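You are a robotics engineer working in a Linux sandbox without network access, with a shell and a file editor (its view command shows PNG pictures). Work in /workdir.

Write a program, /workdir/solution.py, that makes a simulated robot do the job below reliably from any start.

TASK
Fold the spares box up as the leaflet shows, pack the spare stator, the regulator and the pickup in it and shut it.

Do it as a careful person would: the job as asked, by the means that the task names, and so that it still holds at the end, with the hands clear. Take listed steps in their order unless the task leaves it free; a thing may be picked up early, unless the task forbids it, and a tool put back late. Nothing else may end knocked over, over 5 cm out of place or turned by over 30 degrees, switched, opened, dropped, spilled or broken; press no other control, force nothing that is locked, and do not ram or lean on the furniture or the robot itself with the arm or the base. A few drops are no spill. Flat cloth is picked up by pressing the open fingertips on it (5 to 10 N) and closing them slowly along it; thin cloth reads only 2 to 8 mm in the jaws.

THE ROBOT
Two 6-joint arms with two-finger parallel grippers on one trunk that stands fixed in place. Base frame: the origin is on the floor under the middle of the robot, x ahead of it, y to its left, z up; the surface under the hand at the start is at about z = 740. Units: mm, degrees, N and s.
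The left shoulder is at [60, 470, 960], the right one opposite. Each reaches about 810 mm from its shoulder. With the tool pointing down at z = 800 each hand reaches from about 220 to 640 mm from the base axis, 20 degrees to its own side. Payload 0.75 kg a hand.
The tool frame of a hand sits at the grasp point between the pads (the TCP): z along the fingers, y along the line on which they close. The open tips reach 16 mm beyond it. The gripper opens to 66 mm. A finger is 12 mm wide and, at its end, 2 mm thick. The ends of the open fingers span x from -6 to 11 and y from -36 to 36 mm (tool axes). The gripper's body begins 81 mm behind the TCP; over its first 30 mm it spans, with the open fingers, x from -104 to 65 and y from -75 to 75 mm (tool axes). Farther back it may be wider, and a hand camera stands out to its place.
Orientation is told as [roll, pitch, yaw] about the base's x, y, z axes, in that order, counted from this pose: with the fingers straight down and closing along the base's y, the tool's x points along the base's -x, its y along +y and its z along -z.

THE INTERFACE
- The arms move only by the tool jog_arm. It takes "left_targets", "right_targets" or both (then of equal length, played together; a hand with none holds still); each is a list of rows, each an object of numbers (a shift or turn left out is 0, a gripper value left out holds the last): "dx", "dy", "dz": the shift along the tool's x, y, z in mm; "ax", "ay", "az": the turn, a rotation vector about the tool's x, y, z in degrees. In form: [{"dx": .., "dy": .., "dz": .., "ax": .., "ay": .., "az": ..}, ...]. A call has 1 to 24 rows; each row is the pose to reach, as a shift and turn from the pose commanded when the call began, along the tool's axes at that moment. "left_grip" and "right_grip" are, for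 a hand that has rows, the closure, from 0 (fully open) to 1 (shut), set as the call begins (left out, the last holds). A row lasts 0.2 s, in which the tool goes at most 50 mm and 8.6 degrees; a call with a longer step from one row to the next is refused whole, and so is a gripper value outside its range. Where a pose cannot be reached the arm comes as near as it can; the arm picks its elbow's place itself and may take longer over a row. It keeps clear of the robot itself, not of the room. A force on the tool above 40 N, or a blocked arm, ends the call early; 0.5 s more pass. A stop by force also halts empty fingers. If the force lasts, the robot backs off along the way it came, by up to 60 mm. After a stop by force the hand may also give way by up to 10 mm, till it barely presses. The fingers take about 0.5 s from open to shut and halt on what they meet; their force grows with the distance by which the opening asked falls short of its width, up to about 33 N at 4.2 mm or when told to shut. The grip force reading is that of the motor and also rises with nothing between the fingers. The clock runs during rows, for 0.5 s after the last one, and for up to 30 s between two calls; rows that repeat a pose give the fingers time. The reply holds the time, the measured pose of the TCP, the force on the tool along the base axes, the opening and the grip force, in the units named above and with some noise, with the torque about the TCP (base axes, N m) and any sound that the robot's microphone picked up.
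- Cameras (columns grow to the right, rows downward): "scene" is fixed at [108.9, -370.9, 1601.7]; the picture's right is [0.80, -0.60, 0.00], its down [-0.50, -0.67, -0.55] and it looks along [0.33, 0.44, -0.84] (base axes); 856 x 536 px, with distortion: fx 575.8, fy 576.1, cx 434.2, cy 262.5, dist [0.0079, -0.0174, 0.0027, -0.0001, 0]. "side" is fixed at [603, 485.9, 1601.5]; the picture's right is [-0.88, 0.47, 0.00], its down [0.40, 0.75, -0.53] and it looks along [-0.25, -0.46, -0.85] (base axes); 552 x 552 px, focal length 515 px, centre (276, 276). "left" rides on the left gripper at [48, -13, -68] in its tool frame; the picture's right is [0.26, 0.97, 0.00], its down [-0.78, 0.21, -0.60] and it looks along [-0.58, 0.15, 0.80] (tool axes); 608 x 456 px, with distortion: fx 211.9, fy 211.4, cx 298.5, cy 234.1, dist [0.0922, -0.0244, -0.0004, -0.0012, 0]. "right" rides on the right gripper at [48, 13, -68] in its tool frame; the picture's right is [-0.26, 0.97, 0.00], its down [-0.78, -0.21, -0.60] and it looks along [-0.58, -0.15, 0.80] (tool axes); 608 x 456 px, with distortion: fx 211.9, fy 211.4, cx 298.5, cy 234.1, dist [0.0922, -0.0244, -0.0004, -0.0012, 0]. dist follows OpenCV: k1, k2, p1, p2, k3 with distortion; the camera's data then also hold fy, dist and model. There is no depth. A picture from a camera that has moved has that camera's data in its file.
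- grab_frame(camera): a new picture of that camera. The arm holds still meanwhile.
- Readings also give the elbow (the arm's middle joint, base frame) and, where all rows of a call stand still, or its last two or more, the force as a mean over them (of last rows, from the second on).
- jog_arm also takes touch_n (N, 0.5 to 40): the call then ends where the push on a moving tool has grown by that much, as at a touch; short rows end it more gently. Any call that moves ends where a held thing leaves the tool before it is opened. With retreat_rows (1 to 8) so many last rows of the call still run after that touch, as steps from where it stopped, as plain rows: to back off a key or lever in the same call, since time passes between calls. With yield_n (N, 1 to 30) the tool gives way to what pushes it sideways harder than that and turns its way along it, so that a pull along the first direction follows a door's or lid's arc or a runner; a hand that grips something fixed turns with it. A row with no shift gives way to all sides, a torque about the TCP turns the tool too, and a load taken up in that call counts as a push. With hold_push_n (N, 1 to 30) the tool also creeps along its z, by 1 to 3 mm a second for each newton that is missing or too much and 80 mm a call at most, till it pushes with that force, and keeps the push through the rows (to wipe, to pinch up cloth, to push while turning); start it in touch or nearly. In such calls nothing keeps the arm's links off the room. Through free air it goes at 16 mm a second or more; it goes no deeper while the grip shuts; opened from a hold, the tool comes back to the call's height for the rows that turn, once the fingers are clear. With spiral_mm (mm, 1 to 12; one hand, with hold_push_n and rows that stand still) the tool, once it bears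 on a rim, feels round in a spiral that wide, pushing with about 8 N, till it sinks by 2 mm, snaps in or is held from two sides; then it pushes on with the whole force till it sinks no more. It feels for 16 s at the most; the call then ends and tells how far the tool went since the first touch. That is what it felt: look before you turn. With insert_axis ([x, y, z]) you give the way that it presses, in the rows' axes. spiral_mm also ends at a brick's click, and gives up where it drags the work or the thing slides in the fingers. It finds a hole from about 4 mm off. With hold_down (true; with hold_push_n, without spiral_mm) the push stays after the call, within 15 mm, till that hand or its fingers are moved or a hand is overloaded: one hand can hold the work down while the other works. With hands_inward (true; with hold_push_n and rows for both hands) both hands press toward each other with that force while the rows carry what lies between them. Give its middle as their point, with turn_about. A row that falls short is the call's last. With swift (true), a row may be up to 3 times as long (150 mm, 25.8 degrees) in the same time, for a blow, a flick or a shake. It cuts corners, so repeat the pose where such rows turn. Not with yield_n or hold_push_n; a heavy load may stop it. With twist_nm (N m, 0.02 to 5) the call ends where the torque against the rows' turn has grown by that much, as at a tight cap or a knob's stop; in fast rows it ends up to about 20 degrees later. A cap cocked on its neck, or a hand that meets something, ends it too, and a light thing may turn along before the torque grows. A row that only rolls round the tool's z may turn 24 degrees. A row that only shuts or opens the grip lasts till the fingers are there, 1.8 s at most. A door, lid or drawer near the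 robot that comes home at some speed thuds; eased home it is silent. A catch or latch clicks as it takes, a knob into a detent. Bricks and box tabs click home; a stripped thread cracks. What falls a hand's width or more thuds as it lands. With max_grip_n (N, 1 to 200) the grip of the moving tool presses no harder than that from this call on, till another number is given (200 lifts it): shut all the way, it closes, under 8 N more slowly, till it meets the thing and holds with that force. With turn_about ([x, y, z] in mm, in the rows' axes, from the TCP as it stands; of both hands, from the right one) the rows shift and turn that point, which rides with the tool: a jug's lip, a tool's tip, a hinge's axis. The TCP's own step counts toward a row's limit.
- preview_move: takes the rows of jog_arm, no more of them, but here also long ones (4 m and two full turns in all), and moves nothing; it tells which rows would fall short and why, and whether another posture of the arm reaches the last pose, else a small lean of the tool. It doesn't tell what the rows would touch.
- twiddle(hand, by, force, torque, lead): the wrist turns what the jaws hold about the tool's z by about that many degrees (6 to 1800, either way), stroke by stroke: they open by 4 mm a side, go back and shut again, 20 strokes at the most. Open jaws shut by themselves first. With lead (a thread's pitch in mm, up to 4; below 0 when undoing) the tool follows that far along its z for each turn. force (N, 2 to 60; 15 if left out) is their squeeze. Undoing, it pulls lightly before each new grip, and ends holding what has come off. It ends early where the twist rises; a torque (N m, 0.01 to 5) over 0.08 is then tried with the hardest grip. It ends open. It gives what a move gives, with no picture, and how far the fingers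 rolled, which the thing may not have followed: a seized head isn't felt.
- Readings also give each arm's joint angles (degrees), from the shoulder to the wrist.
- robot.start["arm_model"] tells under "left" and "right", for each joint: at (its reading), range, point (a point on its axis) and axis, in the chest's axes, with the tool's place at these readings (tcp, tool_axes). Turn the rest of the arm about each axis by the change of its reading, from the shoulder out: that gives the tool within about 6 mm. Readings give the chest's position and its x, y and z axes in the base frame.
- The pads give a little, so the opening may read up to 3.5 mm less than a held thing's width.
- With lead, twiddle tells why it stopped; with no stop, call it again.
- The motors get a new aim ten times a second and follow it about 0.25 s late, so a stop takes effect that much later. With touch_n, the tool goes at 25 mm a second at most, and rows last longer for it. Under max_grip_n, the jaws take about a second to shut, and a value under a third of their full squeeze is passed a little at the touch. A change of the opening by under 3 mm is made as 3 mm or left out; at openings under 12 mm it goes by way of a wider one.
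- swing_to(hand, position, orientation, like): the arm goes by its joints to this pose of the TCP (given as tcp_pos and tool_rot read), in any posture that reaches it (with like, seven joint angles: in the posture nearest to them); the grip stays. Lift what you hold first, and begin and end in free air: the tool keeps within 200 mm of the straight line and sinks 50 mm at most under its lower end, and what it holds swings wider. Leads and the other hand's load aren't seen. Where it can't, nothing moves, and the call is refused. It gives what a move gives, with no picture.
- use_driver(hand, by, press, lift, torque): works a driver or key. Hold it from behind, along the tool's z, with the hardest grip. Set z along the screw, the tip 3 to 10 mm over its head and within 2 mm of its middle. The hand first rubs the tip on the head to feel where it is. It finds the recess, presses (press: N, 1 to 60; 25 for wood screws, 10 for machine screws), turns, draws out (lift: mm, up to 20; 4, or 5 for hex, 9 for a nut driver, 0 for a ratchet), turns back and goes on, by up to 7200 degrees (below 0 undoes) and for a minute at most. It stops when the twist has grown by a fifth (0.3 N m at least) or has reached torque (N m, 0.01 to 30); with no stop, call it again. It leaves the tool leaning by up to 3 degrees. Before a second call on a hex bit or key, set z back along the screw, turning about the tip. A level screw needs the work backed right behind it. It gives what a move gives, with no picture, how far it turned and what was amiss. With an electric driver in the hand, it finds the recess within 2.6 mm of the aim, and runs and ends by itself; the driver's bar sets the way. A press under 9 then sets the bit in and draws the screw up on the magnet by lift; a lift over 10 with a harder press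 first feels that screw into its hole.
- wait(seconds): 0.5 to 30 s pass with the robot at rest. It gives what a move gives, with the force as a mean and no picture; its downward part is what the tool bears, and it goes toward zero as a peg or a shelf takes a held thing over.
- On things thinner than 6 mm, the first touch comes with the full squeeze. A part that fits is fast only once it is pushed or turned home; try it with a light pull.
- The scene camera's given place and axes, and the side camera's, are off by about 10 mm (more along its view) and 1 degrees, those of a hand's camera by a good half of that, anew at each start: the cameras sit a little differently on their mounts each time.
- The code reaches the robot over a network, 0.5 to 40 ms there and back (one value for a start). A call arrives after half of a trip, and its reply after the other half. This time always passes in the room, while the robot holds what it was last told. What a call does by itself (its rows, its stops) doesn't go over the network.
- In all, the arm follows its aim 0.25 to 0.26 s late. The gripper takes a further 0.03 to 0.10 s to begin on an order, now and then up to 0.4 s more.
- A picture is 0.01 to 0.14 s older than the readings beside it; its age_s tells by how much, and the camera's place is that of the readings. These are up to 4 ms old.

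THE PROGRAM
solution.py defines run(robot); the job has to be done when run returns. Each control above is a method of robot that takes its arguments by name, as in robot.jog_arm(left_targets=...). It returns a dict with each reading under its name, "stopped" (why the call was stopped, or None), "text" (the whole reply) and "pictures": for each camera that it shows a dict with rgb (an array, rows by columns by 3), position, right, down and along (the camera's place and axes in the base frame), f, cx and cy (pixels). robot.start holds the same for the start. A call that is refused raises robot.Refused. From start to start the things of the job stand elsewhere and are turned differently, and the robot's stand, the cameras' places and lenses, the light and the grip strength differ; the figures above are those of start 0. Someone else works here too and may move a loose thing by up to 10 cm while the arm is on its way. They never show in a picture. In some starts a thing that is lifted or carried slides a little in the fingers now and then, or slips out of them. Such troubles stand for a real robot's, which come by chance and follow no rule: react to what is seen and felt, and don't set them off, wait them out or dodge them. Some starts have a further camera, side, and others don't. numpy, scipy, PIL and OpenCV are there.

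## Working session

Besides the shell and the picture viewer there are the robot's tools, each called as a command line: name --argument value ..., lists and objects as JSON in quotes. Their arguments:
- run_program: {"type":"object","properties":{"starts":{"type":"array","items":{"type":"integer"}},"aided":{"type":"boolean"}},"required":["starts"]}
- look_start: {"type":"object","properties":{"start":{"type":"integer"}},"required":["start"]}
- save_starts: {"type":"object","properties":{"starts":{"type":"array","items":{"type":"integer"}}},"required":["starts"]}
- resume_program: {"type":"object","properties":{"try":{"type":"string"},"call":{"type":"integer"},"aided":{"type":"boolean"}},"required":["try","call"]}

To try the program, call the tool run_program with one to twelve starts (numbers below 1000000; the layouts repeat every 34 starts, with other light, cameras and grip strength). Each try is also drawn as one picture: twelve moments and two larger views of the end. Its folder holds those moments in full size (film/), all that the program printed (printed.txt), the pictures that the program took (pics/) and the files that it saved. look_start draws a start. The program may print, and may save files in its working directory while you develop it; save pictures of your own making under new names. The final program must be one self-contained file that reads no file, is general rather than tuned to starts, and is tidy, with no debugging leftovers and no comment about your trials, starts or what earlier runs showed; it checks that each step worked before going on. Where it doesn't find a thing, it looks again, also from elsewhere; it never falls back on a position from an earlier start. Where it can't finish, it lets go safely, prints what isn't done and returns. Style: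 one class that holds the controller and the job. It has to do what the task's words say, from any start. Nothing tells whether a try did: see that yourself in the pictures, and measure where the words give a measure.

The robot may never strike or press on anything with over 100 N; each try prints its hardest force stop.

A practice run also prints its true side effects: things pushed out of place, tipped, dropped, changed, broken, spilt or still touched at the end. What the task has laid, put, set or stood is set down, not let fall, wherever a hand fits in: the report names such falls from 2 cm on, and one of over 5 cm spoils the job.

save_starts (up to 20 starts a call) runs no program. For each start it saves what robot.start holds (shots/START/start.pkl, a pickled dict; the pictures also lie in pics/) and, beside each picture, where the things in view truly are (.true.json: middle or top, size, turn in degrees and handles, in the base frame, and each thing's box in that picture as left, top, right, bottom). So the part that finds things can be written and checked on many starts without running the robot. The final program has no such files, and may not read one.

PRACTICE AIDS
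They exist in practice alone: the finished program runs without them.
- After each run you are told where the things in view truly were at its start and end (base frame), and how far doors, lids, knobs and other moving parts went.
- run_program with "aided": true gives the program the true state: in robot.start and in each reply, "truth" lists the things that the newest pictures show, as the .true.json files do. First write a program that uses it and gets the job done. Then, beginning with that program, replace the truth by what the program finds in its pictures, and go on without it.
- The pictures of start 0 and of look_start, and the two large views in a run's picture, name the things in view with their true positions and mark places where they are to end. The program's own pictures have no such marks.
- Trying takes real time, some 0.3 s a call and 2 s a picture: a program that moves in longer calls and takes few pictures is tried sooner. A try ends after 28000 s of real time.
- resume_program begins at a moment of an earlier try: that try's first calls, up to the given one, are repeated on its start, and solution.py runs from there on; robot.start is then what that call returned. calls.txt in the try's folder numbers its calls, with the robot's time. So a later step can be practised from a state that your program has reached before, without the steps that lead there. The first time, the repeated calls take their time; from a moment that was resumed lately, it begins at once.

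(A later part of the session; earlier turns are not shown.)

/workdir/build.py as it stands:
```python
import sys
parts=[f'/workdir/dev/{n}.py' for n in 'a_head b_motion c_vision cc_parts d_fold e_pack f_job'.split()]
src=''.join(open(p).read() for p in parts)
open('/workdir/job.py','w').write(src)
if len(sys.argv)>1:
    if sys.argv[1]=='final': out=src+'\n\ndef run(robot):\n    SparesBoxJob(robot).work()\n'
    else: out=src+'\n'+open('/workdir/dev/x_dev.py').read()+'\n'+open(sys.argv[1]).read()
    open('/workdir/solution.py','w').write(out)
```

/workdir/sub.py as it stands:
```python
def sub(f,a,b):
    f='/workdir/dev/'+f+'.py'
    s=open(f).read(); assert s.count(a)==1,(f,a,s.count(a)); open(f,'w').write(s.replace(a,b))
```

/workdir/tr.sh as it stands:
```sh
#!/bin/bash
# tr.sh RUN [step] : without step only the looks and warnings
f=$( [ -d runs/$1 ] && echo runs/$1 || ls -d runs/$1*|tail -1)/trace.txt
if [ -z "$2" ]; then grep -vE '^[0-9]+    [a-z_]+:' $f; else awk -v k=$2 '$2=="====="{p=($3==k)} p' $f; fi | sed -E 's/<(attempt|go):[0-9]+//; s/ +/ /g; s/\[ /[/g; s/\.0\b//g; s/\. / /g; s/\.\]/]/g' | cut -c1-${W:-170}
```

```bash
cd /workdir; python3 - <<'E'
from sub import sub
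sub('a_head','''        self.loose = {}  #''','''        self.bias = {h: np.zeros(3) for h in self.HANDS}  # where a fingertip last felt the table
        self.loose = {}  #''')
sub('x_dev',"s.failures=0; s.robot=spy;","s.failures=0; s.__dict__.setdefault('bias',{h:np.zeros(3) for h in s.HANDS}); s.robot=spy;")
E
sed -n 1,119p dev/e_pack.py; cat dev/cc_parts.py
```

```text
    # ------------------------------------------------------------------ packing and shutting

    def survey(self):
        """Looks over the table with the right hand's camera until the loose parts are found. Returns the views."""
        self.park("left")
        self.park("right", self.tool(90))
        self.grip("right", 66)
        views, matches, wanted = [], [], [part for part in self.PARTS if part not in self.packed]
        for x, ys, enough in ((370, (-350, -255, -160, -65), 0.7), (430, (-85, -190, -295, -400), 0.63),
                              (310, (-480, -380, -280, -180, -80, 0), 0.57)):
            for y in ys:
                self.travel({"right": (np.array([x, y, 970.0]), self.tool(90))})
                views.append(self.grab("right"))
                matches += self.spot_parts(views[-1])
            found = self.assign(matches)
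            if all(part in found and found[part][0] > enough for part in wanted):
                self.places.update({part: np.array(found[part][1:]) for part in wanted})
                self.park("right")
                return views
        raise self.Setback("not all parts are to be seen")

    def in_box(self, part):
        """A part's u, v and yaw in the box frame."""
        offset = self.places[part] - self.place()
        return offset @ self.turn([0, 0, self.place()[2]])

    def floor_under(self, spot):
        u, v, _ = (np.r_[spot[:2], 0] - self.place()) @ self.turn([0, 0, self.place()[2]])
        return self.TABLE + self.CARD * (abs(u) < 97 and abs(v) < 77)

    def grasp_pose(self, part, spot, R, above=0.0):
        """The TCP pose, with the tool axes R, for a part that is that far above a spot."""
        facts = self.PARTS[part]
        tips = np.r_[spot[:2] + facts["offset"] * R[:2, 1], self.floor_under(spot) + facts["height"] + above]
        return tips - R @ (3, 0, self.TIP), R

    def viewpoint(self, part, R):
        """The pose from which the hand's camera sees a part ahead of the fingers."""
        return self.grasp_pose(part, self.places[part], R)[0] - R @ (20, 0, 64), R

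    def bearing(self, spot):
        """The direction in which a spot lies from the right shoulder."""
        x, y = spot[:2] - self.links["right"]["shoulder"][:2]
        return np.degrees(np.arctan2(y, x))

    def hindrance(self, pose, width):
        """How many centimetres of the card's edges lie where the open hand would be."""
        x, y, z = ((self.place_marks(self.marks, self.state)[0] - pose[0]) @ pose[1]).T
        taper = np.interp(z, (-70, -18, self.TIP), (30, 16, 4))
        fingers = (z < self.TIP) & (np.abs(x) < taper + 5) & (np.abs(np.abs(y) - (width + taper) / 2) < taper / 2 + 1)
        body = (z < -70) & ((np.abs(x + 11) < 26) & (np.abs(y) < 75) | (np.abs(x + 20) < 85) & (np.abs(y) < 30))
        return np.sum(fingers | body) / 4

    def grasp_axes(self, part):
        """The most upright tool axes with which the right hand reaches a part and keeps clear of other things."""
        facts, place = self.PARTS[part], self.places[part]
        outward = self.bearing(place)
        yaws = (np.array(facts["grasps"]) + (0 if facts["offset"] else place[2] + 90) + 110) % 360 - 110
        body = np.array([(x, y, z) for x, width, z in ((-104, 30, -93), (-37, 75, -73), (15, 75, -73), (65, 25, -72))
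                         for y in (-width, width)])
        options = []
        for (grasp, yaw), tilt in itertools.product(zip(facts["grasps"], yaws), range(0, 31, 5)):
            R = self.tool(yaw, tilt, outward)
            poses = self.grasp_pose(part, place, R), self.grasp_pose(part, place, R, 45), self.viewpoint(part, R)
            corners = poses[0][0] + body @ R.T
            if min(self.inverse("right", pose)[1] for pose in poses) < 5 or corners[:, 0].min() < 188:
                continue
            fingers = (poses[0][0] + np.outer((-1, 1), R[:, 1]) * (facts["open"] / 2 + 5))[:, :2]
            crowding = sum(max(0, self.PARTS[other]["radius"] + 14 - np.linalg.norm(finger - spot[:2]))
                           for other, spot in self.places.items() if other != part for finger in fingers)
            cost = tilt + 60 * abs(R[2, 1]) + 2 * crowding + 5 * self.hindrance(poses[0], facts["open"])
            crosswise = not facts["offset"] and grasp % 180 != 0
            options.append((cost + 15 * crosswise + 0.02 * abs(yaw - facts["yaw"]), yaw, tilt))
        if not options:
            del self.places[part]
            raise self.Setback(f"the {part} is out of reach")
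        return self.tool(*min(options)[1:], outward)

    def inspect(self, part, R):
        """Measures a part's place from close above. Returns by how much it was off."""
        self.approach("right", self.viewpoint(part, R), height=100)
        likeness, *place = self.match_part(self.grab("right"), part, self.places[part], 40)
        if likeness < (0.46 if self.floor_under(place) > self.TABLE else 0.56):
            del self.places[part]
            raise self.Setback(f"the {part} isn't where it was")
        off, self.places[part] = place - self.places[part], np.array(place)
        period = self.PARTS[part]["period"]
        return np.hypot(*off[:2]) + abs((off[2] + period / 2) % period - period / 2) * (period > 90)

    def pick(self, part):
        """Grips a part with the right hand. Returns the tool's axes."""
        facts = self.PARTS[part]
        if part not in self.places:
            self.survey()
        self.park("left")
        self.rise("right", 90)
        self.grip("right", facts["open"])
        for _ in range(3):
            if self.inspect(part, self.grasp_axes(part)) < 16:
                break
        R = self.grasp_axes(part)
        for _ in range(3):
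            self.approach("right", self.grasp_pose(part, self.places[part], R, 32))
            self.settle("right", within=1.5)
            self.move({"right": [self.grasp_pose(part, self.places[part], R)]}, step=6)
            if self.miss("right")[2] > -9:
                break
            # The torque tells which finger has come down on the part.
            side = np.sign(np.cross(R[:, 1], (0, 0, 1)) @ self.reading["right_torque"])
            self.move({"right": [self.grasp_pose(part, self.places[part], R, 32)]}, step=12)
            self.places[part][:2] += 6 * side * R[:2, 1]
        else:
            raise self.Setback(f"the fingers don't get round the {part}")
        self.grip("right", 0)
        if not facts["held"][0] < self.reading["right_width"] < facts["held"][1]:
            raise self.Setback(f"the jaws missed the {part}")
        self.carried = part, self.places[part], R
        return R

    # ------------------------------------------------------------------ seeing the parts and the table

    @classmethod
    def solids(cls, part):
        """A part as upright prisms, lowest first: outline, foot, top, and the colours of sides and top."""
        def block(x, y, width, depth):
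            return np.array([(-1, -1), (1, -1), (1, 1), (-1, 1)]) * (width / 2, depth / 2) + (x, y)

        def disc(radius):
            return radius * np.array([cls.turn([0, 0, a])[:2, 0] for a in range(0, 360, 15)])

        if part == "stator":
            poles = [block(32, 0, 14, 19) @ cls.turn([0, 0, a])[:2, :2] for a in range(0, 360, 45)]
            return ([(disc(27), 0, 22, 0.13, 0.13)] + [(pole, 0, 22, 0.2, 0.16) for pole in poles]
                    + [(disc(19), 18, 18, 0.45, 0.45), (disc(13), 18, 18, None, None)])
        if part == "regulator":
            return ([(block(0, 5, 56, 44), 0, 8, 0.55, 0.45), (block(0, -23, 23, 12), 1, 15, 0.15, 0.15)]
                    + [(block(8.2 * k, 5.5, 2.5, 45), 8, 22, 0.5, 0.5) for k in range(-3, 4)]
                    + [(block(8.2 * k, 5.5, 2.8, 45), 22, 22, 1.0, 1.0) for k in range(-3, 4)])
        brass = (0.6, 0.56, 0.28)
        return [(block(0, 0, 52, 18), 0, 2, brass, brass), (block(0, 0, 24, 22), 2, 21, 0.15, 0.15)]

    def outline(self, part, yaw):
        """The corners of a part that is turned by yaw."""
        return np.vstack([solid[0] for solid in self.solids(part)]) @ self.turn([0, 0, -yaw])[:2, :2]

    def clear_map(self, view, xs, ys, height):
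        """A view's colours over a grid on the table, and where the view is clear of its own fingers."""
        pixels = self.table_map(view, xs, ys, height).astype(np.float32)
        valid = np.all((pixels > 1) & (pixels < np.array(view["light"].shape[::-1]) - 2), -1)
        if view["camera"] in self.HANDS:
            eye = self.camera_pose(view)
            points = np.stack(np.broadcast_arrays(xs[None], ys[:, None], self.TABLE + height), -1)
            rays = (points - eye[0]) @ eye[1]
            valid &= np.linalg.norm(rays[..., :2], axis=-1) < 1.8 * rays[..., 2]
            (shift, axes), errors = self.mount[view["camera"]], self.state[self.slot[view["camera"]][6:]]
            x, y, z = np.moveaxis(rays @ (self.turn(errors[3:]) @ axes).T, -1, 0)
            ahead, beside, behind = shift + errors[:3] - (11, 0, self.TIP)
            passes_at = beside + y / np.maximum(z / -behind, -x / (ahead + 30))
            valid &= (x * behind < z * ahead) | (np.abs(passes_at) < view["width"] / 2 - 2) & (x > -1.3 * z)
        return cv2.remap(view["colour"].astype(np.float32), pixels[..., 0], pixels[..., 1], cv2.INTER_LINEAR), valid

    def parts_map(self, view, xs, ys):
        """A map at the parts' height, where it is clear, and where it shows neither card nor a packed part."""
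        image, valid = self.clear_map(view, xs, ys, 12)
        red, green, blue = np.moveaxis(image + 0.01, -1, 0)
        card = valid & (red > 1.22 * blue)
        if card.sum() > 1500:
            card &= green < red * (np.median(green[card] / red[card]) + 0.09)
            plain = cv2.morphologyEx(np.uint8(valid & ~card & (blue < 1.6 * red)), cv2.MORPH_OPEN, np.ones((3, 3))) > 0
        else:
            plain = valid.copy()
        for part in self.packed:
            x, y, _ = self.places[part]
            plain &= np.hypot(xs[None] - x, ys[:, None] - y) > self.PARTS[part]["radius"] + 1
        return image, valid, plain

    def draw_part(self, part, yaw, shine, eye, ground, shadow, half):
        """A part with its shadow as a camera at eye, counted from the part's foot, maps it on the table."""
        def fill(corners, colour):
            hull = cv2.convexHull(np.round((corners + half) * 32).astype(np.int32))
            cv2.fillConvexPoly(image, hull, np.broadcast_to(colour, 3).tolist(), shift=4)

        def seen(outline, z):
            return eye[:2] + (outline @ turn - eye[:2]) * (eye[2] - 12) / (eye[2] - z)

        image, turn = np.tile(np.float32(ground), (4 * half + 1, 4 * half + 1, 1)), self.turn([0, 0, -yaw])[:2, :2]
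        solids = self.solids(part)
        fill(seen(np.vstack([solid[0] for solid in solids if solid[2] > 5]), 0), shadow * ground)
        image = cv2.blur(cv2.blur(image, (25, 25)), (25, 25))
        for outline, foot, top, *colours in solids:
            for corners, colour in zip((np.r_[seen(outline, foot), seen(outline, top)], seen(outline, top)), colours):
                fill(corners, np.minimum(shine * np.array(colour), 1.05) if colour else shadow ** 2 * ground)
        return cv2.GaussianBlur(image, (0, 0), 0.8 + eye @ eye / eye[2] / 170)[::2, ::2]

    def match_part(self, view, part, spot, reach):
        """The likeness, x, y and yaw of a part that lies within reach of a spot."""
        half = self.PARTS[part]["radius"] + 12
        grid = np.arange(-half - reach, half + reach + 1.0)
        image, valid, plain = self.parts_map(view, spot[0] + grid, spot[1] + grid)
        if valid[reach:-reach, reach:-reach].mean() < 0.8 or plain.sum() < 300:
            return 0.0, *spot[:2], 0.0
        if self.floor_under(spot) > self.TABLE:
            ground, shadow = np.array([0.62, 0.48, 0.34]), 1.0
        else:
            ground, shadow = np.median(image[plain & (image.mean(2) >= np.median(image[plain].mean(1)))], axis=0), 0.5
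        image[~plain] = ground
        eye = self.camera_pose(view)[0]

        def with_detail(picture):
            return picture, picture - cv2.GaussianBlur(picture, (0, 0), 5)

        def match(x, y, yaw, shine, mask=None, within=np.inf):
            template = self.draw_part(part, yaw, shine, eye - (x, y, self.TABLE), ground, shadow, half)
            scores = sum(cv2.matchTemplate(*pair, cv2.TM_CCOEFF_NORMED, mask=mask) / 2
                         for pair in zip(layers, with_detail(template)))
            near = np.isfinite(scores) & (np.hypot(xs[None] - x, ys[:, None] - y) < within)
            _, score, _, (i, j) = cv2.minMaxLoc(np.where(near, scores, -1))
            patch = image[j:j + len(template), i:i + len(template)]
            score -= 0.3 * max(0, abs(np.log(patch.std((0, 1)).mean() / template.std((0, 1)).mean() + 0.01)) - 0.3)
            return float(score), xs[i], ys[j], yaw, shine

        layers, xs, ys = with_detail(image), spot[0] + grid[half:-half], spot[1] + grid[half:-half]
        _, x, y, yaw, _ = max(match(*spot[:2], yaw, 1.25) for yaw in range(0, self.PARTS[part]["period"], 10))
        likeness, *best = max(match(x, y, yaw + turn, shine) for turn in range(-6, 7, 2) for shine in (0.9, 1.25, 1.7))
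        # What lies beside a part must not pull the match off by a fin.
        silhouette = np.zeros((2 * half + 1, 2 * half + 1), np.uint8)
        cv2.fillConvexPoly(silhouette, cv2.convexHull(np.int32(self.outline(part, best[2]) + half)), 1)
        return likeness, *match(*best, cv2.dilate(silhouette, np.ones((17, 17), np.uint8)), 14)[1:4]

    def spot_parts(self, view):
        """Matches the parts with the dark spots of a view. Yields a part, its likeness, x, y and yaw."""
        xs, ys = np.arange(200, 720, 2.0), np.arange(-650, 400, 2.0)
        image, valid, plain = self.parts_map(view, xs, ys)
        light = np.where(plain, image.max(2), np.percentile(image.max(2)[valid], 70))
        ground = cv2.medianBlur(np.clip(200 * light, 0, 255).astype(np.uint8), 71) / 200
        dark = cv2.GaussianBlur(np.clip(0.88 - light / (ground + 0.01), 0, 0.25) * (ground > 0.4), (0, 0), 7)
        near = valid & (np.hypot(xs[None] - view["position"][0], ys[:, None] - view["position"][1]) < 330)
        peaks = np.argwhere((dark == cv2.dilate(dark, np.ones((25, 25)))) & (dark > 0.025) & near)
        for (j, i), part in itertools.product(sorted(peaks, key=lambda peak: -dark[tuple(peak)])[:8], self.PARTS):
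            yield part, self.match_part(view, part, (xs[i], ys[j]), 24)

    @staticmethod
    def assign(matches):
        """Gives each part its best match, the clearest first, and no two the same spot."""
        found = {}
        for part, match in sorted(matches, key=lambda entry: -entry[1][0]):
            if part not in found and all(np.hypot(match[1] - m[1], match[2] - m[2]) > 40 for m in found.values()):
                found[part] = match
        return found

    def map_table(self, views):
        """Finds the table's near edge, and the spots at the right where a part can be set aside."""
        xs, ys = np.arange(120, 660, 2.0), np.arange(-460, 60, 2.0)
        maps = [self.clear_map(view, xs, ys, 0) for view in views]
        white = np.any([valid & (np.ptp(image, axis=2) < 0.16 * image.mean(2)) & (image.mean(2) > 0.4)
                        for image, valid in maps], 0)
        blank = np.zeros(white.shape, np.uint8)
        for name, (p, R) in self.panel_frames().items():
            corners = (p + np.array(self.PANELS[name][3]) @ R[:, :2].T)[:, :2] - (xs[0], ys[0])
            cv2.fillConvexPoly(blank, np.round(corners / 2).astype(np.int32), 1)
        bare = (cv2.dilate(blank, np.ones((21, 21), np.uint8)) == 0) & (ys > -310)[:, None]
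        steps = np.zeros((2, len(xs) - 8))
        for image, valid in maps:
            near, far, both = image[:, :-8], image[:, 8:], (valid & bare)[:, :-8] & (valid & bare)[:, 8:]
            lows = np.min([image[:, k:k - 8].mean(2) for k in range(8)], 0)
            change = np.maximum(np.abs(far - near).max(2), far.mean(2) - lows) / (far.mean(2) + 0.05)
            steps += [((change > 0.13) & both).sum(0), both.sum(0)]
        stepped = (steps[0] > 0.75 * steps[1]) & (steps[1] > 20) & (xs[4:-4] < 360)
        self.edge = xs[:-8][stepped].max(initial=150) + 2
        inside = cv2.distanceTransform(np.uint8(np.pad(white & (xs > self.edge), 1)), cv2.DIST_L2, 3)[1:-1, 1:-1] * 2
        spots = [(x, y, inside[j, i]) for i, x in enumerate(xs) for j, y in enumerate(ys) if i % 5 == j % 5 == 0
                 and x > 290 and y < -245 and np.hypot(x - 60, y + 470) < 565]
        spots = np.array(spots)
        self.vacant = spots[spots[:, 2] >= min(48, np.percentile(spots[:, 2], 90)), :2]
```

```bash
cd /workdir; W=200 ./tr.sh 076_start57 | sed -n 1,40p | cut -c1-210; grep -n "truly, at the" runs/076_start57/printed.txt | head -2 | cut -c1-100
```

```text
0 ===== 0 find the blank () 0 47:48
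16 mount True [-2 -3.5 -0.5 0 -0 0 ]
25 mount True [-0.9 1.3 2.9 -0 0 0 ]
30 L calibrate:1496 4 641 0.88 [422.8 124.2 3.4] [430, 122] 3 
30 ===== 1 find the parts () 41 48:49
40 S pickup 0.93 [396 -139] err -3,2,1 tilt 0 | regulator 0.86 [346 -216] err -2,1,0 tilt 0 | stator 0.83 [599 -243] err 0,5,2 tilt 0
41 edge 232 vacant 267 [300 -360] [600 -250]
41 ===== 2 move the stator out of the way ('stator',) 89 49:56
41 ===== 3 move the regulator out of the way ('regulator',) 89 49:56
45 P regulator 0.88 [345 -216] err -3,1,0 tilt 0
54 ===== 4 move the pickup out of the way ('pickup',) 108.1 50:07
60 P pickup 0.88 [395 -139] err -4,2,1 tilt 0
>> Trying to move the pickup out of the way: the jaws missed the pickup.
63 LETGO None
73 L search:897<relocate:920 4 693 0.88 [422.9 124.2 3.4] [430, 122] 3 
73 L search:897<relocate:920 4 693 0.88 [423 124.2 3.4] [430, 122] 3 
77 P pickup -0.05 [435 -139] err 123,-19,-85 tilt 0
>> Trying to move the pickup out of the way: the pickup isn't where it was.
77 LETGO None
85 L search:897<relocate:920 4 686 0.88 [423.1 124.2 3.4] [430, 122] 3 
85 L search:897<relocate:920 4 686 0.88 [423.2 124.1 3.4] [430, 122] 3 
95 S pickup 0.92 [309 -120] err -3,0,7 tilt 0 | regulator 0.85 [373 -264] err -1,1,0 tilt 0 | stator 0.83 [599 -243] err 0,5,2 tilt 0
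100 P pickup 0.89 [308 -119] err -4,1,1 tilt 0
111 ===== 5 raise the far side ('+',) 200.5 51:31
119 L hold:957<bring_near:1126 2 359 0.85 [423.1 124.4 3.4] [430, 122] 3 
131 L drag:991<shift:1115 4 326 0.53 [336.3 52 -0 ] [343, 51] -1 
139 L hold:957<secure:1529 2 198 0.47 [335.4 53.2 -0.1] [342, 52] -1 
151 L start_flap:1011<fold_flap:1511 2 231 0.89 [336.9 54.3 -0.2] [343, 53] -1 
166 L fold_flap:1512<fold_side:1534 4 489 0.62 [336 54.4 -0.1] [342, 53] -1 side+=17/17
173 ! raise_flap:1057<fold_flap:1514 ['left'] {'hands': 3}
174 ! raise_flap:1059<fold_flap:1514 ['left'] {'hands': 5}
175 ! raise_flap:1066<fold_flap:1514 ['left'] {'hands': 7}
176 ! raise_flap:1066<fold_flap:1514 ['left'] {'hands': 7}
177 ! raise_flap:1066<fold_flap:1514 ['left'] {'hands': 7}
178 ! raise_flap:1066<fold_flap:1514 ['left'] {'hands': 7}
179 ! raise_flap:1066<fold_flap:1514 ['left'] {'hands': 7}
180 ! raise_flap:1068<fold_flap:1514 ['left'] {'hands': 4}
187 L fold_flap:1516<fold_side:1534 4 532 0.57 [335.9 54.5 -0.1] [343, 54] -1 side+=90/90 front ear+=-40/-40 back ear+=-39/-39
187 ===== 6 raise the near side ('-',) 302 52:47
194 L hold:957<secure:1529 2 244 0.52 [336 54.5 -0.1] [343, 53] -1 
```

```bash
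cd /workdir; cat dev/g0.py; python3 build.py dev/g0.py; python3 -m pyflakes solution.py 2>/dev/null | head
```

```text
FILM=(); CAMS=('left',); PATIENCE=4
def run(robot):
    Dev(robot).go()
```

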